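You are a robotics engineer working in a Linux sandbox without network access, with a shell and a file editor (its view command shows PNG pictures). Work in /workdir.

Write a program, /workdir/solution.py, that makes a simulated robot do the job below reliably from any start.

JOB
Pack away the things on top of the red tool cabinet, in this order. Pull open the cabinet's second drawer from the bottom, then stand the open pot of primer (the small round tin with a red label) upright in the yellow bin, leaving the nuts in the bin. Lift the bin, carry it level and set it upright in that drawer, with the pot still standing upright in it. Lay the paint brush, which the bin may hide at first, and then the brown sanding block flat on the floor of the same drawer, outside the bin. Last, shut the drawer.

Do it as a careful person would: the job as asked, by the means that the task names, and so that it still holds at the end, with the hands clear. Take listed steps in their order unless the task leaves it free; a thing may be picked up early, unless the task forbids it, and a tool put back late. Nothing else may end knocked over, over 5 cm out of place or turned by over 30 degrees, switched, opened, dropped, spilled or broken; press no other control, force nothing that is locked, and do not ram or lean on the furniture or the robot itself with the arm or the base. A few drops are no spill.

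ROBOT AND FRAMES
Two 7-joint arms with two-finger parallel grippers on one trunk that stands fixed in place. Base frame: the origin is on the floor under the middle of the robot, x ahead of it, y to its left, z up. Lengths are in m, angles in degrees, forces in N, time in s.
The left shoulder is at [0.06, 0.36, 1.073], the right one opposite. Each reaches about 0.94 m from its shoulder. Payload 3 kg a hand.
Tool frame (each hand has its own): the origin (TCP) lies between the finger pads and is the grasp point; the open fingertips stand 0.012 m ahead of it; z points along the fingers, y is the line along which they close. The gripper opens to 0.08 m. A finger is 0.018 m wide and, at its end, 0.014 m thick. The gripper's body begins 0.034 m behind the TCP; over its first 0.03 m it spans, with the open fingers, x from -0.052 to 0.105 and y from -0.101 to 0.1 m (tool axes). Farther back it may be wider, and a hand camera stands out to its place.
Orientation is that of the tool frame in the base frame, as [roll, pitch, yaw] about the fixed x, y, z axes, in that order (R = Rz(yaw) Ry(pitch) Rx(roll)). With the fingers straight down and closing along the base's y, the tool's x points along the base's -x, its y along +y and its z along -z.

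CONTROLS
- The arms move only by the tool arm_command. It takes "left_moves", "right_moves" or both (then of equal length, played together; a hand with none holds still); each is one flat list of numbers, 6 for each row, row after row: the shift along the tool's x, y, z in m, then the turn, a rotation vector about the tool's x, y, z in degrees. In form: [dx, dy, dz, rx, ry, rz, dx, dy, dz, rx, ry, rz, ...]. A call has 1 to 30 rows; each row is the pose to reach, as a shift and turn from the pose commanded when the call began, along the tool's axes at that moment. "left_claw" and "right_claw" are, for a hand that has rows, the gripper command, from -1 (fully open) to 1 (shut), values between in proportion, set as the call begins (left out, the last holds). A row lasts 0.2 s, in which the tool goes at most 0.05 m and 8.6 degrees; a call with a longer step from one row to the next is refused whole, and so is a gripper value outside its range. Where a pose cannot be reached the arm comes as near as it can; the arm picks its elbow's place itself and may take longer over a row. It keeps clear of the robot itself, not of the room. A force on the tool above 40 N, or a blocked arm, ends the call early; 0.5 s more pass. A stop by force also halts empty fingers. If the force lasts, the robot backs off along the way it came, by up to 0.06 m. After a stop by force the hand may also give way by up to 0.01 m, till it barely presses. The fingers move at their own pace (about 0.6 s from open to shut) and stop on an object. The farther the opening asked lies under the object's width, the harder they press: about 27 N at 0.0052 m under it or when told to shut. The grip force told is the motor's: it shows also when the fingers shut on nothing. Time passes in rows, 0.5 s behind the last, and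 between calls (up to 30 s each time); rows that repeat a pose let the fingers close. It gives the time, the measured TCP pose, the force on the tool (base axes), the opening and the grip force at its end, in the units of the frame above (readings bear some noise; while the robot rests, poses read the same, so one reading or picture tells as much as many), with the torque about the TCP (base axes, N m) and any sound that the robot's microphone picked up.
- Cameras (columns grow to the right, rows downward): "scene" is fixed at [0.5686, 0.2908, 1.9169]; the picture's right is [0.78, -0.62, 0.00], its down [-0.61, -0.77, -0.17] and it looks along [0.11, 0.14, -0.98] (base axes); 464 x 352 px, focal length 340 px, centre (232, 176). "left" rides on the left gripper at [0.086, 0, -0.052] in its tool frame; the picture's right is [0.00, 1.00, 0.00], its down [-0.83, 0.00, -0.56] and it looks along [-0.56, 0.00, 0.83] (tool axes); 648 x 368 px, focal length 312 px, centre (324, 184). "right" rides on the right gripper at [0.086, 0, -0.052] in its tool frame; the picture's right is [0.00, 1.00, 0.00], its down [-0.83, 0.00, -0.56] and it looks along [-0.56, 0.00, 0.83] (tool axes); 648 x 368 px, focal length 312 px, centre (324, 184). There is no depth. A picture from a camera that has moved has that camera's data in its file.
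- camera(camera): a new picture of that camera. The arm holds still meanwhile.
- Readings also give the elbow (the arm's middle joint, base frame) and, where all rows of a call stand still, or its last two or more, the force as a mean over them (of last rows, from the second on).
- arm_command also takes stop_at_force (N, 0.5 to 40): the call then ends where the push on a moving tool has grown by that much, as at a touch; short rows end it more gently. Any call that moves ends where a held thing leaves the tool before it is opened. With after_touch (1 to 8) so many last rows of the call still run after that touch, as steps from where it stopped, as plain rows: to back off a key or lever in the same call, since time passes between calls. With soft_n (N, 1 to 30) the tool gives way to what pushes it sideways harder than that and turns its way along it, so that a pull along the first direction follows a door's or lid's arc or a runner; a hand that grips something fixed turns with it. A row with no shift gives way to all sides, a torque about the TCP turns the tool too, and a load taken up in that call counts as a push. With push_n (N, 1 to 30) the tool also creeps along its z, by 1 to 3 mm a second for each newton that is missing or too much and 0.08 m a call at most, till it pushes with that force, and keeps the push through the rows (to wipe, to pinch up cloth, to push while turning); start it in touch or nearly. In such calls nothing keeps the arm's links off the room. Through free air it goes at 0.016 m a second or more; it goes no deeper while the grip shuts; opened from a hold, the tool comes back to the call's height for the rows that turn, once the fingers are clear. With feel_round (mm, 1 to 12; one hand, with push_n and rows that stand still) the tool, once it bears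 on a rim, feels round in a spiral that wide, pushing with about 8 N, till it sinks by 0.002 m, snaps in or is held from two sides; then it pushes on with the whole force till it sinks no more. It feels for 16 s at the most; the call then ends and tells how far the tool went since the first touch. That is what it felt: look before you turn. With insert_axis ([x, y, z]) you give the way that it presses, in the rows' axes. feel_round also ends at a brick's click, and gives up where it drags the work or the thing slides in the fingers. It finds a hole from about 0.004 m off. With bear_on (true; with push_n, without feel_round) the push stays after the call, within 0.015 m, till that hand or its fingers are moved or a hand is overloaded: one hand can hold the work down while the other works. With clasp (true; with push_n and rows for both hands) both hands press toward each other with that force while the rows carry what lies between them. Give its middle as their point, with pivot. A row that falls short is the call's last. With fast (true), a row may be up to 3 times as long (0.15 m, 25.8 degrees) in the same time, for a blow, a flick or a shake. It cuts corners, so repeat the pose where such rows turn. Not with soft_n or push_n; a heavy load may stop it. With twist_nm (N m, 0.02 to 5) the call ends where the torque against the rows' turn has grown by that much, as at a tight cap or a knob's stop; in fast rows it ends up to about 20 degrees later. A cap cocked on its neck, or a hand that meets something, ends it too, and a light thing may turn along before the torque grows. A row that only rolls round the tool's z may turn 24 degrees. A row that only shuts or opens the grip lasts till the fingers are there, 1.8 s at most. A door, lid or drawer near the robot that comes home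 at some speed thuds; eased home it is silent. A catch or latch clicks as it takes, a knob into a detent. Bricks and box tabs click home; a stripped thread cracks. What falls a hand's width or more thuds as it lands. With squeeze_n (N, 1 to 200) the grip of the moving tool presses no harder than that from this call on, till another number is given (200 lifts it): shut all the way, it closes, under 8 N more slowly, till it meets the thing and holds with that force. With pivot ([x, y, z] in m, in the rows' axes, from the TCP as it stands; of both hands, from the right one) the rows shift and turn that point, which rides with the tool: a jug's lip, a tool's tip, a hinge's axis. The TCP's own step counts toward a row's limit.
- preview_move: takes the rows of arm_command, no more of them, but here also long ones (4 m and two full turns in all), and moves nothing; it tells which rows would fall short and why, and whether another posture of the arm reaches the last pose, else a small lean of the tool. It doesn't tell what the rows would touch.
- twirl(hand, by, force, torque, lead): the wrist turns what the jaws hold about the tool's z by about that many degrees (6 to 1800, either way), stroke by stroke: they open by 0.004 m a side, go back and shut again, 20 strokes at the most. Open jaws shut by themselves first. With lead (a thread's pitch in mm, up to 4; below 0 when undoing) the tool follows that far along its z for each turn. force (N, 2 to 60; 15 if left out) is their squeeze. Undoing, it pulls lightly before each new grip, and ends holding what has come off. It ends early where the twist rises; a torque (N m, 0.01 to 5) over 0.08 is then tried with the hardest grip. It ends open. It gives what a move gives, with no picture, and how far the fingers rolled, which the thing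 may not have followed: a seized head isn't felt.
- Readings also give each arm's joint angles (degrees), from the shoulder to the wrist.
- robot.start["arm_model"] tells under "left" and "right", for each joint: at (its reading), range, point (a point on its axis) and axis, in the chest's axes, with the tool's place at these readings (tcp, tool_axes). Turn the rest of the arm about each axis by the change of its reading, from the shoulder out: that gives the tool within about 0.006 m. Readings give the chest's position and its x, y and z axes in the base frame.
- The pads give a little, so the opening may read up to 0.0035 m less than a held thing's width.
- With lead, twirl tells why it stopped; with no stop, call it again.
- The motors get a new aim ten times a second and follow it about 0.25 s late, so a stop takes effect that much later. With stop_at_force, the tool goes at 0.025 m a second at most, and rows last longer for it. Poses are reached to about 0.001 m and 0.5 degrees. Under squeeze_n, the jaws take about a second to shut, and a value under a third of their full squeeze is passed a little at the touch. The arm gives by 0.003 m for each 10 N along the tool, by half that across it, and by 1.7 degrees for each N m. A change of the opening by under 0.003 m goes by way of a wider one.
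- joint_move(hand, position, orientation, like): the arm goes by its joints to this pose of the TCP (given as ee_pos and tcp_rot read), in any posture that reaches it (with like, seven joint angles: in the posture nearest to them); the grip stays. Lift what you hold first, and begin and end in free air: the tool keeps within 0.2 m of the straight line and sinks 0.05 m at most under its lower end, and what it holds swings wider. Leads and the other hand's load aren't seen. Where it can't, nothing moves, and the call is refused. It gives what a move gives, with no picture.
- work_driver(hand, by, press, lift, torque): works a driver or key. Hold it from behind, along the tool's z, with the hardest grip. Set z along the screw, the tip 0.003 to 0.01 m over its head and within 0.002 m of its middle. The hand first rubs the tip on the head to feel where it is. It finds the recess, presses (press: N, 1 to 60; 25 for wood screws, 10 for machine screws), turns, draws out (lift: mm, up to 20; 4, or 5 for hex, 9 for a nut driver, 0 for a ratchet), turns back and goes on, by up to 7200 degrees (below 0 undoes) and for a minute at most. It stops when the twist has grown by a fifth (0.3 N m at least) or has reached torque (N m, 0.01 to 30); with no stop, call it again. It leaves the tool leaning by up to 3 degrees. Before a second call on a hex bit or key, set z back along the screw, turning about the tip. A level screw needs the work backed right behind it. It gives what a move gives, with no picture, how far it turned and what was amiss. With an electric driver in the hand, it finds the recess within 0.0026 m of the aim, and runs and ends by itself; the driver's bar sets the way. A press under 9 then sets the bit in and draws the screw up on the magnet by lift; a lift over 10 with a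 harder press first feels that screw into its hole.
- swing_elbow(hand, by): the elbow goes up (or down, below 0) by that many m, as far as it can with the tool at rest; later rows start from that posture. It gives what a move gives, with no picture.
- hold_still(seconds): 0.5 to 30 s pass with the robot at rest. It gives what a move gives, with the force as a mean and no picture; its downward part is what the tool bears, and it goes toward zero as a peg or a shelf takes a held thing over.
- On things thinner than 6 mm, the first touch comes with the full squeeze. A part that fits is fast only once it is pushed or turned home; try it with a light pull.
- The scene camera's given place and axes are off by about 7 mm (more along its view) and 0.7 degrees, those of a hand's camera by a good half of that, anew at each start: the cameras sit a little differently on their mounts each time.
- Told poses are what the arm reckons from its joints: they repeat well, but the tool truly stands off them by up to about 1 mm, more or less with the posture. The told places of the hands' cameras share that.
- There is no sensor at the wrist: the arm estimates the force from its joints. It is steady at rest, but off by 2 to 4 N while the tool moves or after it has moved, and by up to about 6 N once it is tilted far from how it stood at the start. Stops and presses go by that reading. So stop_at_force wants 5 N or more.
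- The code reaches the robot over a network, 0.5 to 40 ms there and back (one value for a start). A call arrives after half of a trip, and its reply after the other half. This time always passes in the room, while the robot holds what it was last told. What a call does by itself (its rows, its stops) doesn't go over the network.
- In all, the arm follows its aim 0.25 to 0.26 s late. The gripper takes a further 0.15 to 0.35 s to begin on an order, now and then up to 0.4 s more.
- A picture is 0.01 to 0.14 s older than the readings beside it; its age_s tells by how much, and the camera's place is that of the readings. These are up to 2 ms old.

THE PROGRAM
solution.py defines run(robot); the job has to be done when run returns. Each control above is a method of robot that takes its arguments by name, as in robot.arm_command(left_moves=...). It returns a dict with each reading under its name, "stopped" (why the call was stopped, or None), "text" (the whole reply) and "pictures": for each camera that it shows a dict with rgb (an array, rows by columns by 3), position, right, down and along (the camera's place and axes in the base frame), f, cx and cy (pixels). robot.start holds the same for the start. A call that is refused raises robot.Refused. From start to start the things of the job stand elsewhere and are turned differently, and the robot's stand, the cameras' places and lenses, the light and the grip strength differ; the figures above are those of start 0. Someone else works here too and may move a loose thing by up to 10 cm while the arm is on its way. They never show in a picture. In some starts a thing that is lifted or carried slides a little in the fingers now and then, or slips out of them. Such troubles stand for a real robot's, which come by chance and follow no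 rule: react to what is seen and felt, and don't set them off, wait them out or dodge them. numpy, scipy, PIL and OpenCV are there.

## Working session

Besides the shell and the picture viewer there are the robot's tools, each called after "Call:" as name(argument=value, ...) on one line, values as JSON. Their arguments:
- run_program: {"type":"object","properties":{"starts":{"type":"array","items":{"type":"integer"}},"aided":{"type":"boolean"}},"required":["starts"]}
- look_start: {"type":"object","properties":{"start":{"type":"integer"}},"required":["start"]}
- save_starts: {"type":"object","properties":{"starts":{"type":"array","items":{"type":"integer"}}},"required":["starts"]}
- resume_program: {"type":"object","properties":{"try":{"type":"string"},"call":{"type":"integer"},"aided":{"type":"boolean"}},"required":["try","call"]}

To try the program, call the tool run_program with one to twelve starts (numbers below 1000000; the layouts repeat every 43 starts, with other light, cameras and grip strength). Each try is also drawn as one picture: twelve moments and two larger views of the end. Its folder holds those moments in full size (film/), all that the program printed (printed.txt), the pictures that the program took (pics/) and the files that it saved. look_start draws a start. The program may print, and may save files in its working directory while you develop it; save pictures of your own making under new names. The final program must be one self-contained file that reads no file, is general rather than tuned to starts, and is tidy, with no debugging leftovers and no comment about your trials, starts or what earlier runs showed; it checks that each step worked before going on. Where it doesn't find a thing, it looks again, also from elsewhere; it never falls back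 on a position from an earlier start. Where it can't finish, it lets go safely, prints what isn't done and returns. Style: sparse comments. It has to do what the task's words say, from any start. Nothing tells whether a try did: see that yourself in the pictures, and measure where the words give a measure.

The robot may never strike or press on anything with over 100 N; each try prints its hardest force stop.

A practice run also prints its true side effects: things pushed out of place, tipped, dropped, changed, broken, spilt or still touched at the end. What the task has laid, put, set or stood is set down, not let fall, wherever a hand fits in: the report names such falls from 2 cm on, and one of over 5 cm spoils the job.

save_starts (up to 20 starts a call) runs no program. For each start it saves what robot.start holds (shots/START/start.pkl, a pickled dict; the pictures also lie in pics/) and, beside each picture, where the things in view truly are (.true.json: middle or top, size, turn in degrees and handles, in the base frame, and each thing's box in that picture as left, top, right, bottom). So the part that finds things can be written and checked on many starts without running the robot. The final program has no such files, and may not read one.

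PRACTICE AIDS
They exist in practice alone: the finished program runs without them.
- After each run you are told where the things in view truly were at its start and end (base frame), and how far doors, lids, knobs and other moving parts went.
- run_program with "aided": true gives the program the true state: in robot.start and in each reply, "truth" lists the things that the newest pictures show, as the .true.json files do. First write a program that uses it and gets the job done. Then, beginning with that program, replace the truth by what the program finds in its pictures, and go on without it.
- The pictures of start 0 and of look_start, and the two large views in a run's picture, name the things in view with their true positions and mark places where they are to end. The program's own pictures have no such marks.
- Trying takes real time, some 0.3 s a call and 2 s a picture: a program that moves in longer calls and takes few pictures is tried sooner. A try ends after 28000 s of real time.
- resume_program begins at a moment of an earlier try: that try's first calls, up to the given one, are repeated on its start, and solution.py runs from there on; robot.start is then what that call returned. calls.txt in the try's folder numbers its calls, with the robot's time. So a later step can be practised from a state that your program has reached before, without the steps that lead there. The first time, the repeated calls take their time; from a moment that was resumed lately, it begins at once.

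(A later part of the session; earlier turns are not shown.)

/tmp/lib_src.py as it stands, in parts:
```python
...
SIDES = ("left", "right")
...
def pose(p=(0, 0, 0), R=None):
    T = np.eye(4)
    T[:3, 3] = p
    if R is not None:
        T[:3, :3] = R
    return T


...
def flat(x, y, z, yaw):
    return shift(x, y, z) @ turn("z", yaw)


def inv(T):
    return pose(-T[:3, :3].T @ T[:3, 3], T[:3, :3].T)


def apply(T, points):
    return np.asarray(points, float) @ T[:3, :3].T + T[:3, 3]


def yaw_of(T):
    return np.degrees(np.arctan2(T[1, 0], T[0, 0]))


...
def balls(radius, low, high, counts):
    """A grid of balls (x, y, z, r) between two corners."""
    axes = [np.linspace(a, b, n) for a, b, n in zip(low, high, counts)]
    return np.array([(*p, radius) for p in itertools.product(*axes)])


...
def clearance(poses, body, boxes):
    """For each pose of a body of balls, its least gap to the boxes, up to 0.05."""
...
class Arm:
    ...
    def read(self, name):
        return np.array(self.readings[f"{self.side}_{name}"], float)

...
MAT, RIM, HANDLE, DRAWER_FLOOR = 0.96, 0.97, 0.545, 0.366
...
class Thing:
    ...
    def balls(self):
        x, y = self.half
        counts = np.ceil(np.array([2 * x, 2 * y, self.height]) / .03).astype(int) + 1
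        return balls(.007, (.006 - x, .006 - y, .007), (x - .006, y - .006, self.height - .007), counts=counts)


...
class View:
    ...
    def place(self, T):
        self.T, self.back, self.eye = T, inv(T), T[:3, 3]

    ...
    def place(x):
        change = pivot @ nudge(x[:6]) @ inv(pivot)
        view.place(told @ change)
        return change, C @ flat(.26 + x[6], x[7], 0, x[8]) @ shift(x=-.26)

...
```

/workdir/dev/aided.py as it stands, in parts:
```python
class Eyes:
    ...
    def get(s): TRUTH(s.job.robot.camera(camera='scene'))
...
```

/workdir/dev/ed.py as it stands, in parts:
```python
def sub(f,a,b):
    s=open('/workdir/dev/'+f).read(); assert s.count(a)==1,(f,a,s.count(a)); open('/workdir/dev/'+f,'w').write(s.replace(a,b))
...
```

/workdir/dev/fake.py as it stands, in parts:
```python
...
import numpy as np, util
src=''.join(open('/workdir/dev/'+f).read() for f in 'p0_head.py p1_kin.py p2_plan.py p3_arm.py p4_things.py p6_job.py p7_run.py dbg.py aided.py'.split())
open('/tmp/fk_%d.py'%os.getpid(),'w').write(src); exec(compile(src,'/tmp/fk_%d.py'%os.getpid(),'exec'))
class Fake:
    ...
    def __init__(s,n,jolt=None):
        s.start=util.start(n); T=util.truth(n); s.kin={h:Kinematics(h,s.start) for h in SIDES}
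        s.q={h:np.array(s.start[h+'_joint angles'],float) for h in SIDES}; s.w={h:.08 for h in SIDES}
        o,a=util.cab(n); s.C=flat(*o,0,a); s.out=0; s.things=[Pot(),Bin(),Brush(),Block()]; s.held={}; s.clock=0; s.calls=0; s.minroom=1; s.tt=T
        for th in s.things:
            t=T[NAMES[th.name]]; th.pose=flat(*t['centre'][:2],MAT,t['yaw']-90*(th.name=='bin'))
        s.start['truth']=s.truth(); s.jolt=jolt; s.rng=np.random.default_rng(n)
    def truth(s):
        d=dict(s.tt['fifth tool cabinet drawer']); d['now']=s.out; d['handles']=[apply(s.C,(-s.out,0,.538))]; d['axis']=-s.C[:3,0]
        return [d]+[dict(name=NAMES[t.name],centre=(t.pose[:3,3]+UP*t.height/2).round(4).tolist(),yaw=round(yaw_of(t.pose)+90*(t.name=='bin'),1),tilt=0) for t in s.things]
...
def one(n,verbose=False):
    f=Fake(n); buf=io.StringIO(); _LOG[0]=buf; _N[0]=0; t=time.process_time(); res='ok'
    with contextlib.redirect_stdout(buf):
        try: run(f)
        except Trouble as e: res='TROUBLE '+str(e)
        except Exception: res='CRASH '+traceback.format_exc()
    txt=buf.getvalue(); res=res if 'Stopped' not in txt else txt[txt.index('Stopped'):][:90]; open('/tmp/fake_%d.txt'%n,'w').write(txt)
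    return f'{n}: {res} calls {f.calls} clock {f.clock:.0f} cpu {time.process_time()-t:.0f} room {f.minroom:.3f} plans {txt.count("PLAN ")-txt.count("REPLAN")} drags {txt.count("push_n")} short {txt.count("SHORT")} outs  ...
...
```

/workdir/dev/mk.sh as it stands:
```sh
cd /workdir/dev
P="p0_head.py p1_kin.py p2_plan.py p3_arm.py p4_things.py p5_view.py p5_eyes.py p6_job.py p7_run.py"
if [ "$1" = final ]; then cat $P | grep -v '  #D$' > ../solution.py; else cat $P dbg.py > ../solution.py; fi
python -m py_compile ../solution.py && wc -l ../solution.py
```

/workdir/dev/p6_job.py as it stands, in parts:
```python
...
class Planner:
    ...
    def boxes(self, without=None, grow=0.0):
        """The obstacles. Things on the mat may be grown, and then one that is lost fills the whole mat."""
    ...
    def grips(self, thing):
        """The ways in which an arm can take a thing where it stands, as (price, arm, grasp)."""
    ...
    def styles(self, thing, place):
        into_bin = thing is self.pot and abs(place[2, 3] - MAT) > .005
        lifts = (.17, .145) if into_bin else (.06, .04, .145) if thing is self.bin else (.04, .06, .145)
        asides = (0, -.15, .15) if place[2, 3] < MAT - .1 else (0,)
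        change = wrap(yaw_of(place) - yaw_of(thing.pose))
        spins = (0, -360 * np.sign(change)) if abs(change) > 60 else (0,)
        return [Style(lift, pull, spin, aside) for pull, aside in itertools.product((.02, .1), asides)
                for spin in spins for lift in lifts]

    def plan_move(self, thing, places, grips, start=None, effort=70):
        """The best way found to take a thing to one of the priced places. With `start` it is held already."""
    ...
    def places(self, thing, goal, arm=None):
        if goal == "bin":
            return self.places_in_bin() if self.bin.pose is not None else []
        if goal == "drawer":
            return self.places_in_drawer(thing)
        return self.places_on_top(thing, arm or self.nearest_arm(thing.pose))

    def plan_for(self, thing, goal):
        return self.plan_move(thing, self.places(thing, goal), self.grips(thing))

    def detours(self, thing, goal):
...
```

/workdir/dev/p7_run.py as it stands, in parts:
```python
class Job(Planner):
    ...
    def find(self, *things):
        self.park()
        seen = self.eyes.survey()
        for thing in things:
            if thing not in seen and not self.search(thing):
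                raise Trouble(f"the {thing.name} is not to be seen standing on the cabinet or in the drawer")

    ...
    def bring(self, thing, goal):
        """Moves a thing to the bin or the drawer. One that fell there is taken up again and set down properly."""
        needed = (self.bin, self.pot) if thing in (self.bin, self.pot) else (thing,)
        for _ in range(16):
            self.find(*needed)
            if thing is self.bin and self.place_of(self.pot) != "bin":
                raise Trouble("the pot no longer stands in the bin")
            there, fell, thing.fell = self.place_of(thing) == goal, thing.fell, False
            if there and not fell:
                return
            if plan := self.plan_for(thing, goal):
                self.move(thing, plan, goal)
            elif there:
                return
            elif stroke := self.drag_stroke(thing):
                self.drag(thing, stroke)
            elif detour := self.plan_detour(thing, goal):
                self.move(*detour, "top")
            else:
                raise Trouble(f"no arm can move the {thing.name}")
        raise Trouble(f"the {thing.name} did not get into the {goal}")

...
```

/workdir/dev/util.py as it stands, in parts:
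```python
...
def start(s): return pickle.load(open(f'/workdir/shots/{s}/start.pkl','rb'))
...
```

```bash
cd /workdir && python - <<'E'
import sys; sys.path.insert(0,'dev')
from ed import sub
sub('p6_job.py','''        asides = (0, -.15, .15) if place[2, 3] < MAT - .1 else (0,)
''','''        _, y, z = apply(inv(self.cabinet), place[:3, 3])
        asides = (0, -.15, .15, -np.copysign(.3, y)) if z < MAT - .1 else (0,)
''')
sub('p6_job.py','''    def plan_for(self, thing, goal):
        return self.plan_move(thing, self.places(thing, goal), self.grips(thing))
''','''    def plan_for(self, thing, goal, **options):
        return self.plan_move(thing, self.places(thing, goal), self.grips(thing), **options)
''')
sub('p7_run.py','''        for _ in range(16):
            self.find(*needed)''','''        for attempt in range(16):
            self.find(*needed)''')
sub('p7_run.py','''plan := self.plan_for(thing, goal):''','''plan := self.plan_for(thing, goal, effort=70 + 20 * attempt):''')
sub('fake.py','''        s.start['truth']=s.truth(); s.jolt=jolt; s.rng=np.random.default_rng(n)
''','''        s.rng=np.random.default_rng([n,int(os.environ.get('JITTER',0))])
        if os.environ.get('JITTER'):
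            for th in s.things:
                for _ in range(200):
                    a=s.rng.uniform(0,6.283); r=s.rng.uniform(.04,.1); T=flat(*(th.pose[:3,3]+(r*np.cos(a),r*np.sin(a),0)),yaw_of(th.pose)+s.rng.uniform(-25,25))
                    P=apply(inv(s.C)@T,th.balls()[:,:3])
                    if (np.abs(P[:,:2]-(.26,0))<(.205,.315)).all() and clearance([T],th.balls(),[b for t in s.things if t is not th for b in t.boxes(.001)])[0]>.008:
                        th.pose=T; break
        s.start['truth']=s.truth()
''')
sub('fake.py',"open('/tmp/fake_%d.txt'%n,'w')","open('/tmp/fake_%d_%s.txt'%(n,os.environ.get('JITTER','')),'w')")
E
cd dev; nproc; (STRENGTH=22 python fake.py 22; STRENGTH=28 JITTER=1 python fake.py) > /tmp/fakeJ1.txt 2>&1 &
sleep 570; cut -c1-130 /tmp/fakeJ1.txt
```

```text
2
22: ok calls 238 clock 332 cpu 67 room 0.002 plans 4 drags 0 short 0 outs ['0.160', '0.369', '0.000'] replans 0 failed 0 depth ['0
0: Stopped: the pot did not get into the bin. Not done: stand the pot in the bin, set the bin calls 536 clock 655 cpu 56 room 0.01
1: ok calls 208 clock 284 cpu 14 room 0.007 plans 4 drags 0 short 0 outs ['0.160', '0.369', '0.000'] replans 0 failed 0 depth ['0.
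2: ok calls 282 clock 382 cpu 26 room -0.005 plans 4 drags 1 short 0 outs ['0.160', '0.369', '0.220', '0.000'] replans 0 failed 0 
3: ok calls 213 clock 292 cpu 30 room 0.005 plans 4 drags 0 short 0 outs ['0.160', '0.369', '0.000'] replans 0 failed 0 depth ['0.
4: ok calls 286 clock 384 cpu 46 room -0.010 plans 5 drags 0 short 0 outs ['0.160', '0.369', '0.220', '0.000'] replans 0 failed 0 
5: ok calls 304 clock 408 cpu 39 room 0.005 plans 6 drags 0 short 0 outs ['0.160', '0.369', '0.220', '0.000'] replans 0 failed 0 d
6: Stopped: the brush did not get into the drawer. Not done: lay the brush in the drawer, lay calls 669 clock 821 cpu 131 room 0.0
7: ok calls 303 clock 402 cpu 76 room -0.003 plans 5 drags 1 short 0 outs ['0.160', '0.369', '0.220', '0.000'] replans 0 failed 0 
8: ok calls 258 clock 347 cpu 36 room 0.003 plans 4 drags 0 short 0 outs ['0.120', '0.354', '0.220', '0.000'] replans 0 failed 0 d
9: ok calls 257 clock 344 cpu 37 room 0.005 plans 4 drags 0 short 0 outs ['0.160', '0.369', '0.220', '0.000'] replans 0 failed 0 d
10: ok calls 300 clock 403 cpu 57 room 0.005 plans 5 drags 1 short 0 outs ['0.160', '0.369', '0.220', '0.000'] replans 0 failed 0 
11: ok calls 281 clock 374 cpu 45 room 0.005 plans 5 drags 0 short 0 outs ['0.160', '0.369', '0.220', '0.000'] replans 0 failed 0 
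12: ok calls 309 clock 406 cpu 31 room -0.005 plans 4 drags 2 short 0 outs ['0.160', '0.369', '0.220', '0.000'] replans 0 failed 0
13: ok calls 224 clock 305 cpu 44 room 0.010 plans 4 drags 1 short 0 outs ['0.160', '0.369', '0.000'] replans 0 failed 0 depth ['0
14: ok calls 268 clock 360 cpu 41 room 0.009 plans 6 drags 0 short 0 outs ['0.160', '0.369', '0.000'] replans 0 failed 0 depth ['0
15: ok calls 274 clock 370 cpu 34 room -0.001 plans 5 drags 0 short 0 outs ['0.160', '0.369', '0.000'] replans 0 failed 0 depth ['
16: ok calls 258 clock 341 cpu 46 room -0.000 plans 4 drags 0 short 0 outs ['0.140', '0.354', '0.220', '0.000'] replans 0 failed 0
17: ok calls 290 clock 390 cpu 63 room 0.001 plans 4 drags 1 short 0 outs ['0.160', '0.369', '0.220', '0.000'] replans 0 failed 0 
18: ok calls 297 clock 395 cpu 45 room 0.001 plans 4 drags 1 short 0 outs ['0.160', '0.369', '0.220', '0.000'] replans 0 failed 0 
19: ok calls 203 clock 284 cpu 14 room 0.010 plans 4 drags 0 short 0 outs ['0.160', '0.369', '0.000'] replans 0 failed 0 depth ['0
```

```bash
cd /workdir && for n in 0 6; do grep -E "^PLAN|DRAG|FAILED|REPLAN|Stopped|TIGHT|NOT|BACK" /tmp/fake_${n}_1.txt | cut -c1-170; echo; done
```

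```text
PLAN bin left cost 0.79 grasp [ 0.    -0.07   0.102] tilt -0 place [0.29 0.15 0.96] -116 (0.06, 0.02, 0.0, 0.0) 20 cpu 5
PLAN bin left cost 1.00 grasp [ 0.    -0.07   0.102] tilt -0 place [0.26 0.09 0.96] -116 (0.06, 0.02, 0.0, 0.0) 16 cpu 9
PLAN bin left cost 0.59 grasp [ 0.    -0.07   0.102] tilt -0 place [0.29 0.15 0.96] -116 (0.06, 0.02, 0.0, 0.0) 16 cpu 12
PLAN bin left cost 1.00 grasp [ 0.    -0.07   0.102] tilt -0 place [0.26 0.09 0.96] -116 (0.06, 0.02, 0.0, 0.0) 16 cpu 16
PLAN bin left cost 0.59 grasp [ 0.    -0.07   0.102] tilt -0 place [0.29 0.15 0.96] -116 (0.06, 0.02, 0.0, 0.0) 16 cpu 19
PLAN bin left cost 1.00 grasp [ 0.    -0.07   0.102] tilt -0 place [0.26 0.09 0.96] -116 (0.06, 0.02, 0.0, 0.0) 16 cpu 22
PLAN bin left cost 0.59 grasp [ 0.    -0.07   0.102] tilt -0 place [0.29 0.15 0.96] -116 (0.06, 0.02, 0.0, 0.0) 16 cpu 25
PLAN bin left cost 1.00 grasp [ 0.    -0.07   0.102] tilt -0 place [0.26 0.09 0.96] -116 (0.06, 0.02, 0.0, 0.0) 16 cpu 28
PLAN bin left cost 0.59 grasp [ 0.    -0.07   0.102] tilt -0 place [0.29 0.15 0.96] -116 (0.06, 0.02, 0.0, 0.0) 16 cpu 31
PLAN bin left cost 1.00 grasp [ 0.    -0.07   0.102] tilt -0 place [0.26 0.09 0.96] -116 (0.06, 0.02, 0.0, 0.0) 16 cpu 35
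PLAN bin left cost 0.59 grasp [ 0.    -0.07   0.102] tilt -0 place [0.29 0.15 0.96] -116 (0.06, 0.02, 0.0, 0.0) 16 cpu 38
PLAN bin left cost 1.00 grasp [ 0.    -0.07   0.102] tilt -0 place [0.26 0.09 0.96] -116 (0.06, 0.02, 0.0, 0.0) 16 cpu 42
PLAN bin left cost 0.59 grasp [ 0.    -0.07   0.102] tilt -0 place [0.29 0.15 0.96] -116 (0.06, 0.02, 0.0, 0.0) 16 cpu 45
PLAN bin left cost 1.00 grasp [ 0.    -0.07   0.102] tilt -0 place [0.26 0.09 0.96] -116 (0.06, 0.02, 0.0, 0.0) 16 cpu 49
PLAN bin left cost 0.59 grasp [ 0.    -0.07   0.102] tilt -0 place [0.29 0.15 0.96] -116 (0.06, 0.02, 0.0, 0.0) 16 cpu 52
PLAN bin left cost 1.00 grasp [ 0.    -0.07   0.102] tilt -0 place [0.26 0.09 0.96] -116 (0.06, 0.02, 0.0, 0.0) 16 cpu 56
Stopped: the pot did not get into the bin. Not done: stand the pot in the bin, set the bin in the drawer, lay the brush in the drawer, lay the sanding block in the drawer

PLAN pot right cost 0.94 grasp [0.043 0.025 0.056] tilt 8 place [ 0.14 -0.24  0.96] -161 (0.04, 0.02, 0.0, 0.0) 11 cpu 119
PLAN bin left cost 1.08 grasp [0.    0.07  0.102] tilt -0 place [0.17 0.   0.96] 97 (0.06, 0.02, 0.0, 0.0) 16 cpu 132
PLAN bin left cost 1.32 grasp [0.    0.07  0.102] tilt -0 place [0.2  0.03 0.96] 97 (0.06, 0.02, 0.0, 0.0) 15 cpu 152
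PLAN pot left cost 1.03 grasp [ 0.    -0.05   0.057] tilt 15 place [0.2   0.03  0.973] 167 (0.17, 0.1, 0.0, 0.0) 30 cpu 155
PLAN bin left cost 0.66 grasp [0.    0.07  0.102] tilt -0 place [-0.164 -0.19   0.366] 0 (0.06, 0.02, 0.0, 0.0) 48 cpu 156
PLAN sanding block left cost 1.07 grasp [0.    0.    0.015] tilt -0 place [0.11 0.03 0.96] 94 (0.04, 0.02, 0.0, 0.0) 18 cpu 160
PLAN sanding block left cost 1.03 grasp [0.    0.    0.015] tilt -0 place [0.14 0.   0.96] 94 (0.04, 0.02, 0.0, 0.0) 13 cpu 163
PLAN sanding block left cost 0.80 grasp [0.    0.    0.015] tilt -0 place [0.11 0.03 0.96] 94 (0.04, 0.02, 0.0, 0.0) 11 cpu 168
PLAN sanding block left cost 1.02 grasp [0.    0.    0.015] tilt -0 place [0.14 0.   0.96] 94 (0.04, 0.02, 0.0, 0.0) 13 cpu 173
PLAN sanding block left cost 0.80 grasp [0.    0.    0.015] tilt -0 place [0.11 0.03 0.96] 94 (0.04, 0.02, 0.0, 0.0) 11 cpu 178
PLAN sanding block left cost 1.02 grasp [0.    0.    0.015] tilt -0 place [0.14 0.   0.96] 94 (0.04, 0.02, 0.0, 0.0) 13 cpu 184
PLAN sanding block left cost 0.80 grasp [0.    0.    0.015] tilt -0 place [0.11 0.03 0.96] 94 (0.04, 0.02, 0.0, 0.0) 11 cpu 188
PLAN sanding block left cost 1.02 grasp [0.    0.    0.015] tilt -0 place [0.14 0.   0.96] 94 (0.04, 0.02, 0.0, 0.0) 13 cpu 193
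PLAN sanding block left cost 0.80 grasp [0.    0.    0.015] tilt -0 place [0.11 0.03 0.96] 94 (0.04, 0.02, 0.0, 0.0) 11 cpu 199
PLAN sanding block left cost 1.02 grasp [0.    0.    0.015] tilt -0 place [0.14 0.   0.96] 94 (0.04, 0.02, 0.0, 0.0) 13 cpu 204
PLAN sanding block left cost 0.80 grasp [0.    0.    0.015] tilt -0 place [0.11 0.03 0.96] 94 (0.04, 0.02, 0.0, 0.0) 11 cpu 210
PLAN sanding block left cost 1.02 grasp [0.    0.    0.015] tilt -0 place [0.14 0.   0.96] 94 (0.04, 0.02, 0.0, 0.0) 13 cpu 215
PLAN sanding block left cost 0.80 grasp [0.    0.    0.015] tilt -0 place [0.11 0.03 0.96] 94 (0.04, 0.02, 0.0, 0.0) 11 cpu 220
PLAN sanding block left cost 1.02 grasp [0.    0.    0.015] tilt -0 place [0.14 0.   0.96] 94 (0.04, 0.02, 0.0, 0.0) 13 cpu 224
PLAN sanding block left cost 0.80 grasp [0.    0.    0.015] tilt -0 place [0.11 0.03 0.96] 94 (0.04, 0.02, 0.0, 0.0) 11 cpu 228
PLAN sanding block left cost 1.02 grasp [0.    0.    0.015] tilt -0 place [0.14 0.   0.96] 94 (0.04, 0.02, 0.0, 0.0) 13 cpu 232
Stopped: the brush did not get into the drawer. Not done: lay the brush in the drawer, lay the sanding block in the drawer, shut the drawer.
```

```bash
cd /workdir && cat > dev/q8.py <<'E'
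import glob,pickle,re,sys,numpy as np,os
sys.path.insert(0,'/workdir/dev')
names=['primer pot','nut bin','paint brush','sanding block']
n=0
for d in sorted(glob.glob('/workdir/runs/0[23]*_start*')):
    fs=sorted(glob.glob(d+'/d*.pkl'))
    if not fs or not os.path.exists(d+'/log.txt'): continue
    log=open(d+'/log.txt').read().split('\n'); n+=1
    grips=[int(m.group(1)) for l in log if (m:=re.match(r'  #(\d+) .*(claw=1.0.*squeeze_n|push_n)',l))]
    last={}
    for f in fs:
        try: D=pickle.load(open(f,'rb'))
        except Exception: continue
        k=int(os.path.basename(f)[1:4]); C=D['cab']
        for nm in names:
            if nm in D.get('seen',()):
                t=D['truth'][nm]; p=np.array(t['centre'])
                if nm in last and C is not None:
                    k0,p0,y0=last[nm]
                    if np.linalg.norm(p-p0)>.008 and p[2]>.9 and p0[2]>.9 and abs(p[2]-p0[2])<.004 and not any(k0<g<k for g in grips):
                        a=(np.linalg.inv(C)@[*p0,1])[:2]; b=(np.linalg.inv(C)@[*p,1])[:2]
                        print(os.path.basename(d),'L%d'%(int(d.split('start')[1])%43),nm,k0,k,a.round(3),'->',b.round(3),'d %.3f'%np.linalg.norm(p-p0),'dyaw %.0f'%((t['yaw']-y0+180)%360-180))
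                last[nm]=(k,p,t['yaw'])
print(n)
E
python dev/q8.py; cut -c1-130 /tmp/fakeJ1.txt | tail -n +22
```

```text
026_start0 L0 primer pot 119 126 [0.127 0.039] -> [0.126 0.025] d 0.014 dyaw -180
027_start36 L36 sanding block 226 243 [0.267 0.218] -> [0.15  0.177] d 0.124 dyaw -40
031_start104 L18 sanding block 222 233 [0.121 0.282] -> [0.164 0.197] d 0.095 dyaw -3
031_start89 L3 sanding block 213 227 [0.3   0.159] -> [0.171 0.132] d 0.132 dyaw -9
031_start95 L9 primer pot 79 95 [ 0.186 -0.272] -> [ 0.126 -0.244] d 0.067 dyaw -4
031_start95 L9 sanding block 227 238 [0.118 0.27 ] -> [0.139 0.221] d 0.054 dyaw -2
031_start97 L11 sanding block 179 190 [0.224 0.209] -> [0.171 0.162] d 0.071 dyaw 2
032_start129 L0 sanding block 90 103 [0.217 0.233] -> [0.171 0.255] d 0.051 dyaw -1
032_start133 L4 paint brush 183 194 [0.364 0.04 ] -> [0.372 0.122] d 0.082 dyaw -1
032_start133 L4 sanding block 251 259 [0.077 0.24 ] -> [0.089 0.233] d 0.014 dyaw 4
032_start151 L22 sanding block 170 178 [0.287 0.193] -> [0.366 0.159] d 0.086 dyaw 2
033_start156 L27 sanding block 244 255 [0.143 0.271] -> [0.142 0.192] d 0.079 dyaw 0
035_start182 L10 sanding block 226 233 [0.166 0.205] -> [0.217 0.221] d 0.053 dyaw -1
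035_start183 L11 sanding block 227 238 [0.225 0.21 ] -> [0.185 0.259] d 0.063 dyaw 0
035_start184 L12 paint brush 140 147 [0.331 0.208] -> [0.263 0.189] d 0.071 dyaw 4
037_start194 L22 paint brush 128 136 [ 0.379 -0.058] -> [ 0.381 -0.003] d 0.056 dyaw 0
037_start196 L24 paint brush 210 222 [0.347 0.107] -> [0.35  0.204] d 0.097 dyaw -2
82
20: ok calls 333 clock 441 cpu 53 room 0.005 plans 5 drags 1 short 0 outs ['0.160', '0.369', '0.220', '0.000'] replans 0 failed 0 
21: ok calls 290 clock 388 cpu 33 room 0.005 plans 5 drags 2 short 0 outs ['0.160', '0.369', '0.000'] replans 0 failed 0 depth ['0
```

```bash
sleep 560; cut -c1-130 /tmp/fakeJ1.txt | tail -n +22
```

```text
20: ok calls 333 clock 441 cpu 53 room 0.005 plans 5 drags 1 short 0 outs ['0.160', '0.369', '0.220', '0.000'] replans 0 failed 0 
21: ok calls 290 clock 388 cpu 33 room 0.005 plans 5 drags 2 short 0 outs ['0.160', '0.369', '0.000'] replans 0 failed 0 depth ['0
22: ok calls 226 clock 307 cpu 57 room 0.003 plans 4 drags 0 short 0 outs ['0.160', '0.369', '0.000'] replans 0 failed 0 depth ['0
23: Stopped: the brush did not get into the drawer. Not done: lay the brush in the drawer, lay calls 548 clock 671 cpu 47 room 0.0
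24: ok calls 283 clock 378 cpu 46 room 0.001 plans 5 drags 0 short 0 outs ['0.160', '0.369', '0.220', '0.000'] replans 0 failed 0 
25: ok calls 262 clock 351 cpu 44 room -0.000 plans 4 drags 0 short 0 outs ['0.140', '0.354', '0.220', '0.000'] replans 0 failed 0
26: ok calls 264 clock 353 cpu 38 room 0.004 plans 4 drags 1 short 0 outs ['0.160', '0.369', '0.220', '0.000'] replans 0 failed 0 
27: ok calls 308 clock 409 cpu 57 room 0.003 plans 5 drags 1 short 0 outs ['0.160', '0.369', '0.220', '0.000'] replans 0 failed 0 
28: ok calls 284 clock 374 cpu 140 room 0.000 plans 4 drags 1 short 0 outs ['0.160', '0.369', '0.220', '0.000'] replans 0 failed 0
29: ok calls 251 clock 338 cpu 32 room 0.005 plans 4 drags 0 short 0 outs ['0.160', '0.369', '0.220', '0.000'] replans 0 failed 0 
30: ok calls 294 clock 390 cpu 40 room 0.003 plans 5 drags 0 short 0 outs ['0.160', '0.369', '0.220', '0.000'] replans 0 failed 0 
31: ok calls 278 clock 381 cpu 64 room 0.005 plans 4 drags 1 short 0 outs ['0.160', '0.369', '0.220', '0.000'] replans 0 failed 0 
32: ok calls 291 clock 387 cpu 62 room 0.003 plans 4 drags 2 short 0 outs ['0.160', '0.369', '0.220', '0.000'] replans 0 failed 0 
33: Stopped: the pot did not get into the bin. Not done: stand the pot in the bin, set the bin calls 594 clock 728 cpu 77 room 0.0
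34: ok calls 215 clock 295 cpu 30 room 0.005 plans 4 drags 0 short 0 outs ['0.160', '0.369', '0.000'] replans 0 failed 0 depth ['0
35: ok calls 324 clock 426 cpu 56 room 0.005 plans 6 drags 1 short 0 outs ['0.160', '0.369', '0.220', '0.000'] replans 0 failed 0 
36: ok calls 291 clock 391 cpu 58 room -0.003 plans 4 drags 1 short 0 outs ['0.160', '0.369', '0.220', '0.000'] replans 0 failed 0
37: ok calls 271 clock 364 cpu 26 room 0.004 plans 4 drags 0 short 0 outs ['0.160', '0.369', '0.220', '0.000'] replans 0 failed 0 
38: Stopped: the pot did not get into the bin. Not done: stand the pot in the bin, set the bin calls 465 clock 559 cpu 101 room 0.
39: ok calls 283 clock 376 cpu 48 room -0.008 plans 4 drags 1 short 0 outs ['0.160', '0.369', '0.220', '0.000'] replans 0 failed 0
40: Stopped: the brush did not get into the drawer. Not done: lay the brush in the drawer, lay calls 538 clock 655 cpu 69 room 0.0
41: ok calls 300 clock 398 cpu 40 room 0.005 plans 5 drags 1 short 0 outs ['0.160', '0.369', '0.220', '0.000'] replans 0 failed 0 
42: ok calls 295 clock 394 cpu 42 room 0.005 plans 5 drags 1 short 0 outs ['0.160', '0.369', '0.220', '0.000'] replans 0 failed 0 
```

```bash
cd /workdir/dev && cat > s3.py <<'E'
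import sys,os
args=sys.argv[1:]; os.environ['JITTER']=args[0]
from s1 import *
for n in map(int,args[1:]):
    f=Fake(n); C=f.C
    sh=[f.kin[h].shoulder for h in SIDES]
    print(n,'C',C[:2,3].round(2),round(yaw_of(C)),[(t.name,(inv(C)@t.pose)[:2,3].round(3).tolist(),round(yaw_of(inv(C)@t.pose)),round(float(min(np.linalg.norm((t.pose[:3,3]-s)[:2]) for s in sh)),2)) for t in f.things])
E
python s3.py 1 0 6; python s3.py "" $(seq 0 42) | cut -c1-220
```

```text
0 C [0.57 0.29] 45 [('pot', [0.353, -0.258], -85, 0.94), ('bin', [0.212, 0.028], -71, 0.65), ('brush', [0.39, 0.031], -104, 0.8), ('sanding block', [0.149, 0.225], 137, 0.5)]
6 C [0.61 0.1 ] 0 [('pot', [0.18, -0.249], -161, 0.76), ('bin', [0.163, -0.04], 82, 0.77), ('brush', [0.399, 0.172], -87, 0.95), ('sanding block', [0.178, 0.239], 64, 0.73)]Traceback (most recent call last):
  File "/workdir/dev/s3.py", line 5, in <module>
    f=Fake(n); C=f.C
  File "/workdir/dev/fake.py", line 14, in __init__
    s.rng=np.random.default_rng([n,int(os.environ.get('JITTER',0))])
                                   ~~~^^^^^^^^^^^^^^^^^^^^^^^^^^^^
ValueError: invalid literal for int() with base 10: ''
```

```bash
cd /workdir/dev && sed -i "s/int(os.environ.get('JITTER',0))/int(os.environ.get('JITTER') or 0)/" fake.py && python s3.py 1 23 33 38 40; python s3.py "" $(seq 0 42) | sed -E "s/'//g; s/sanding //" | cut -c1-220
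```

```text
23 C [ 0.56 -0.25] 0 [('pot', [0.376, -0.219], -14, 0.88), ('bin', [0.184, 0.038], -108, 0.7), ('brush', [0.434, 0.2], 85, 0.98), ('sanding block', [0.148, 0.225], 18, 0.73)]
33 C [0.56 0.05] 0 [('pot', [0.405, -0.135], -116, 0.94), ('bin', [0.153, 0.045], 103, 0.7), ('brush', [0.348, 0.079], -160, 0.88), ('sanding block', [0.191, 0.278], 178, 0.69)]
38 C [0.61 0.1 ] 0 [('pot', [0.145, -0.25], -125, 0.72), ('bin', [0.211, -0.092], 162, 0.84), ('brush', [0.348, 0.083], 72, 0.91), ('sanding block', [0.235, 0.086], 163, 0.8)]
40 C [ 0.56 -0.05] 0 [('pot', [0.102, -0.234], 62, 0.6), ('bin', [0.206, -0.08], -16, 0.74), ('brush', [0.421, -0.099], 99, 0.94), ('sanding block', [0.134, 0.157], -143, 0.68)]
0 C [0.57 0.29] 45 [(pot, [0.346, -0.185], -100, 0.89), (bin, [0.127, 0.025], -94, 0.58), (brush, [0.408, 0.094], -91, 0.79), (block, [0.218, 0.232], 133, 0.56)]
1 C [0.57 0.22] 45 [(pot, [0.333, -0.172], -129, 0.87), (bin, [0.152, -0.001], 90, 0.62), (brush, [0.39, 0.083], -74, 0.75), (block, [0.167, 0.188], 5, 0.51)]
2 C [ 0.56 -0.3 ] 0 [(pot, [0.1, -0.243], 53, 0.63), (bin, [0.152, 0.0], 90, 0.65), (brush, [0.384, 0.169], 65, 0.91), (block, [0.244, 0.211], -53, 0.79)]
3 C [0.57 0.43] 45 [(pot, [0.234, -0.2], 3, 0.82), (bin, [0.152, -0.001], 90, 0.64), (brush, [0.384, -0.016], -150, 0.86), (block, [0.302, 0.162], 65, 0.73)]
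4 C [0.56 0.05] 0 [(pot, [0.179, -0.236], -101, 0.7), (bin, [0.152, 0.0], 90, 0.72), (brush, [0.367, 0.045], -160, 0.9), (block, [0.104, 0.244], -27, 0.61)]
5 C [0.56 0.15] 0 [(pot, [0.377, -0.255], 131, 0.91), (bin, [0.152, 0.0], 90, 0.68), (brush, [0.362, -0.044], 4, 0.9), (block, [0.234, 0.207], 18, 0.73)]
6 C [0.61 0.1 ] 0 [(pot, [0.115, -0.265], -138, 0.69), (bin, [0.152, 0.0], 90, 0.75), (brush, [0.34, 0.214], -94, 0.89), (block, [0.226, 0.252], 67, 0.77)]
7 C [0.56 0.25] 0 [(pot, [0.29, -0.273], -67, 0.86), (bin, [0.16, 0.016], 106, 0.66), (brush, [0.394, 0.048], 122, 0.89), (block, [0.225, 0.232], -51, 0.73)]
8 C [ 0.51 -0.1 ] 0 [(pot, [0.369, -0.231], -147, 0.82), (bin, [0.152, 0.0], 90, 0.65), (brush, [0.384, -0.008], 56, 0.87), (block, [0.228, 0.27], 95, 0.7)]
9 C [0.56 0.25] 0 [(pot, [0.189, -0.273], -99, 0.77), (bin, [0.152, 0.0], 90, 0.66), (brush, [0.415, 0.017], -117, 0.92), (block, [0.118, 0.269], -22, 0.64)]
10 C [0.56 0.15] 0 [(pot, [0.255, -0.273], 40, 0.79), (bin, [0.158, -0.035], 121, 0.7), (brush, [0.4, 0.024], -103, 0.92), (block, [0.169, 0.207], -127, 0.67)]
11 C [ 0.56 -0.05] 0 [(pot, [0.108, -0.235], -5, 0.61), (bin, [0.152, 0.0], 90, 0.72), (brush, [0.29, -0.196], -6, 0.8), (block, [0.228, 0.209], 113, 0.75)]
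12 C [ 0.56 -0.05] 0 [(pot, [0.211, -0.279], -6, 0.71), (bin, [0.152, 0.0], 90, 0.72), (brush, [0.334, 0.208], -118, 0.86), (block, [0.127, 0.251], 35, 0.64)]
13 C [0.54 0.25] 45 [(pot, [0.097, -0.2], 93, 0.71), (bin, [0.152, 0.001], 90, 0.58), (brush, [0.335, -0.048], 71, 0.75), (block, [0.278, 0.223], 44, 0.57)]
14 C [0.57 0.15] 45 [(pot, [0.287, -0.266], 60, 0.92), (bin, [0.153, -0.0], 90, 0.63), (brush, [0.418, 0.045], -88, 0.78), (block, [0.364, 0.264], -145, 0.63)]
15 C [0.57 0.22] 45 [(pot, [0.336, -0.238], -66, 0.92), (bin, [0.152, -0.001], 90, 0.62), (brush, [0.389, 0.065], 102, 0.76), (block, [0.312, 0.268], 118, 0.6)]
16 C [0.51 0.1 ] 0 [(pot, [0.313, -0.134], 66, 0.83), (bin, [0.152, 0.0], 90, 0.65), (brush, [0.342, 0.0], -180, 0.83), (block, [0.305, 0.169], -94, 0.76)]
17 C [0.56 0.25] 0 [(pot, [0.162, -0.196], 20, 0.73), (bin, [0.152, 0.0], 90, 0.66), (brush, [0.417, -0.06], 121, 0.93), (block, [0.244, 0.254], 118, 0.76)]
18 C [ 0.56 -0.25] 0 [(pot, [0.109, -0.279], -49, 0.63), (bin, [0.148, 0.043], 96, 0.66), (brush, [0.371, -0.017], -111, 0.87), (block, [0.123, 0.282], -13, 0.7)]
19 C [0.64 0.22] 45 [(pot, [0.109, -0.204], 129, 0.83), (bin, [0.162, 0.112], -95, 0.62), (brush, [0.339, 0.054], 89, 0.79), (block, [0.281, 0.296], -176, 0.63)]
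20 C [0.56 0.15] 0 [(pot, [0.155, -0.225], -65, 0.71), (bin, [0.152, 0.0], 90, 0.68), (brush, [0.371, -0.056], -89, 0.91), (block, [0.222, 0.224], -169, 0.72)]
21 C [0.61 0.1 ] 0 [(pot, [0.12, -0.274], 103, 0.69), (bin, [0.152, 0.0], 90, 0.75), (brush, [0.367, 0.134], -74, 0.92), (block, [0.217, 0.231], -143, 0.77)]
22 C [0.5 0.5] 45 [(pot, [0.184, -0.273], -8, 0.77), (bin, [0.151, 0.0], 90, 0.6), (brush, [0.379, -0.055], -50, 0.83), (block, [0.288, 0.196], 6, 0.7)]
23 C [ 0.56 -0.25] 0 [(pot, [0.36, -0.256], -28, 0.87), (bin, [0.163, -0.056], -95, 0.66), (brush, [0.387, 0.134], 78, 0.92), (block, [0.151, 0.265], -2, 0.73)]
24 C [0.56 0.05] 0 [(pot, [0.3, -0.267], 174, 0.81), (bin, [0.152, 0.0], 90, 0.72), (brush, [0.349, 0.108], -47, 0.87), (block, [0.107, 0.251], -109, 0.61)]
25 C [0.51 0.2 ] 0 [(pot, [0.371, -0.27], -145, 0.87), (bin, [0.152, 0.0], 90, 0.62), (brush, [0.431, -0.003], 97, 0.89), (block, [0.315, 0.183], 36, 0.76)]
26 C [ 0.56 -0.25] 0 [(pot, [0.303, -0.238], -164, 0.81), (bin, [0.152, 0.0], 90, 0.66), (brush, [0.343, 0.166], -69, 0.89), (block, [0.111, 0.194], 59, 0.68)]
27 C [ 0.56 -0.25] 0 [(pot, [0.166, -0.238], -169, 0.68), (bin, [0.175, -0.033], -22, 0.68), (brush, [0.412, -0.003], 107, 0.92), (block, [0.145, 0.269], 138, 0.73)]
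28 C [0.51 0.3 ] 0 [(pot, [0.269, -0.263], -127, 0.79), (bin, [0.152, 0.0], 90, 0.6), (brush, [0.449, -0.034], 99, 0.9), (block, [0.17, 0.271], -138, 0.65)]
29 C [ 0.56 -0.05] 0 [(pot, [0.237, -0.25], -53, 0.74), (bin, [0.238, 0.002], 179, 0.8), (brush, [0.355, 0.15], 9, 0.89), (block, [0.232, 0.27], 149, 0.74)]
30 C [0.56 0.25] 0 [(pot, [0.293, -0.152], 3, 0.83), (bin, [0.152, 0.0], 90, 0.66), (brush, [0.326, 0.07], 63, 0.82), (block, [0.242, 0.27], -101, 0.76)]
31 C [ 0.56 -0.15] 0 [(pot, [0.099, -0.246], -94, 0.6), (bin, [0.152, 0.0], 90, 0.68), (brush, [0.339, -0.136], -131, 0.84), (block, [0.218, 0.235], 64, 0.77)]
32 C [ 0.56 -0.3 ] 0 [(pot, [0.21, -0.246], -79, 0.73), (bin, [0.152, 0.0], 90, 0.65), (brush, [0.398, -0.157], 125, 0.9), (block, [0.239, 0.223], 121, 0.79)]
33 C [0.56 0.05] 0 [(pot, [0.335, -0.14], -101, 0.88), (bin, [0.152, 0.0], 90, 0.72), (brush, [0.375, 0.042], -165, 0.91), (block, [0.101, 0.288], -177, 0.6)]
34 C [0.57 0.22] 45 [(pot, [0.304, -0.257], -92, 0.91), (bin, [0.152, -0.001], 90, 0.62), (brush, [0.344, 0.047], 48, 0.73), (block, [0.312, 0.223], -84, 0.62)]
35 C [0.56 0.05] 0 [(pot, [0.304, -0.245], -62, 0.82), (bin, [0.173, -0.011], 69, 0.74), (brush, [0.328, 0.188], 88, 0.83), (block, [0.216, 0.229], -135, 0.72)]
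36 C [0.56 0.25] 0 [(pot, [0.118, -0.249], -18, 0.71), (bin, [0.152, 0.0], 90, 0.66), (brush, [0.368, -0.058], 128, 0.88), (block, [0.27, 0.22], 160, 0.78)]
37 C [ 0.56 -0.05] 0 [(pot, [0.373, -0.199], 111, 0.88), (bin, [0.169, -0.043], -92, 0.72), (brush, [0.371, -0.037], 0, 0.91), (block, [0.276, 0.228], -62, 0.79)]
38 C [0.61 0.1 ] 0 [(pot, [0.199, -0.243], -100, 0.78), (bin, [0.214, -0.052], -178, 0.82), (brush, [0.35, 0.153], 73, 0.9), (block, [0.204, 0.181], 175, 0.76)]
39 C [0.56 0.15] 0 [(pot, [0.101, -0.229], -76, 0.66), (bin, [0.152, 0.0], 90, 0.68), (brush, [0.337, -0.025], 75, 0.87), (block, [0.298, 0.279], -163, 0.8)]
40 C [ 0.56 -0.05] 0 [(pot, [0.159, -0.21], 57, 0.66), (bin, [0.193, 0.008], 3, 0.76), (brush, [0.388, -0.065], 110, 0.92), (block, [0.187, 0.212], -133, 0.71)]
41 C [ 0.56 -0.05] 0 [(pot, [0.37, -0.214], 178, 0.87), (bin, [0.152, 0.0], 90, 0.72), (brush, [0.353, 0.218], -82, 0.87), (block, [0.207, 0.242], -180, 0.72)]
42 C [0.56 0.05] 0 [(pot, [0.251, -0.225], 1, 0.77), (bin, [0.152, 0.0], 90, 0.72), (brush, [0.353, 0.145], -66, 0.87), (block, [0.152, 0.197], 80, 0.66)]
```

```bash
cd /workdir && mkdir -p dev/old/v9 && cp dev/p*.py dev/old/v9/ && bash dev/mk.sh final && awk 'length>120{print FILENAME": "FNR": "length}' solution.py; grep -nE "LOG|DBG|HELD|NOTE|SHOT|CAB\(|SIGHT|CHECK|OUT\(|truth|open\(|#D" solution.py; grep -n "#" solution.py; python -m pyflakes solution.py 2>&1 | head; python - <<'E'
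import ast,re,collections
src=open('/workdir/solution.py').read(); t=ast.parse(src)
names=collections.Counter(re.findall(r'[A-Za-z_][A-Za-z_0-9]*',src))
for n in ast.walk(t):
    if isinstance(n,(ast.FunctionDef,ast.ClassDef)) and names[n.name]<2: print('unused def',n.name)
    if isinstance(n,ast.FunctionDef):
        loads={m.id for m in ast.walk(n) if isinstance(m,ast.Name) and isinstance(m.ctx,ast.Load)}
        for m in ast.walk(n):
            if isinstance(m,ast.Name) and isinstance(m.ctx,ast.Store) and m.id not in loads and m.id!='_': print('unused local',n.name,m.id,m.lineno)
        for a in n.args.args:
            if a.arg not in loads and a.arg!='self': print('unused arg',n.name,a.arg)
for n in t.body:
    if isinstance(n,ast.Assign):
        for m in ast.walk(n.targets[0]):
            if isinstance(m,ast.Name) and names[m.id]<2: print('unused const',m.id)
E
```

```text
1933 ../solution.py
15:# ---------------------------------------------------------------- geometry
124:# ---------------------------------------------------------------- the arms
261:# ---------------------------------------------------------------- planning round obstacles
449:# ---------------------------------------------------------------- driving the robot
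569:# ---------------------------------------------------------------- the cabinet and the things
570:# The cabinet's frame lies on the floor under the middle of the handles: x into the cabinet, y to the left.
722:# ---------------------------------------------------------------- pictures
866:# ---------------------------------------------------------------- finding things
1169:# ---------------------------------------------------------------- the job
python3.13: No module named pyflakes
unused arg hold firmness
```

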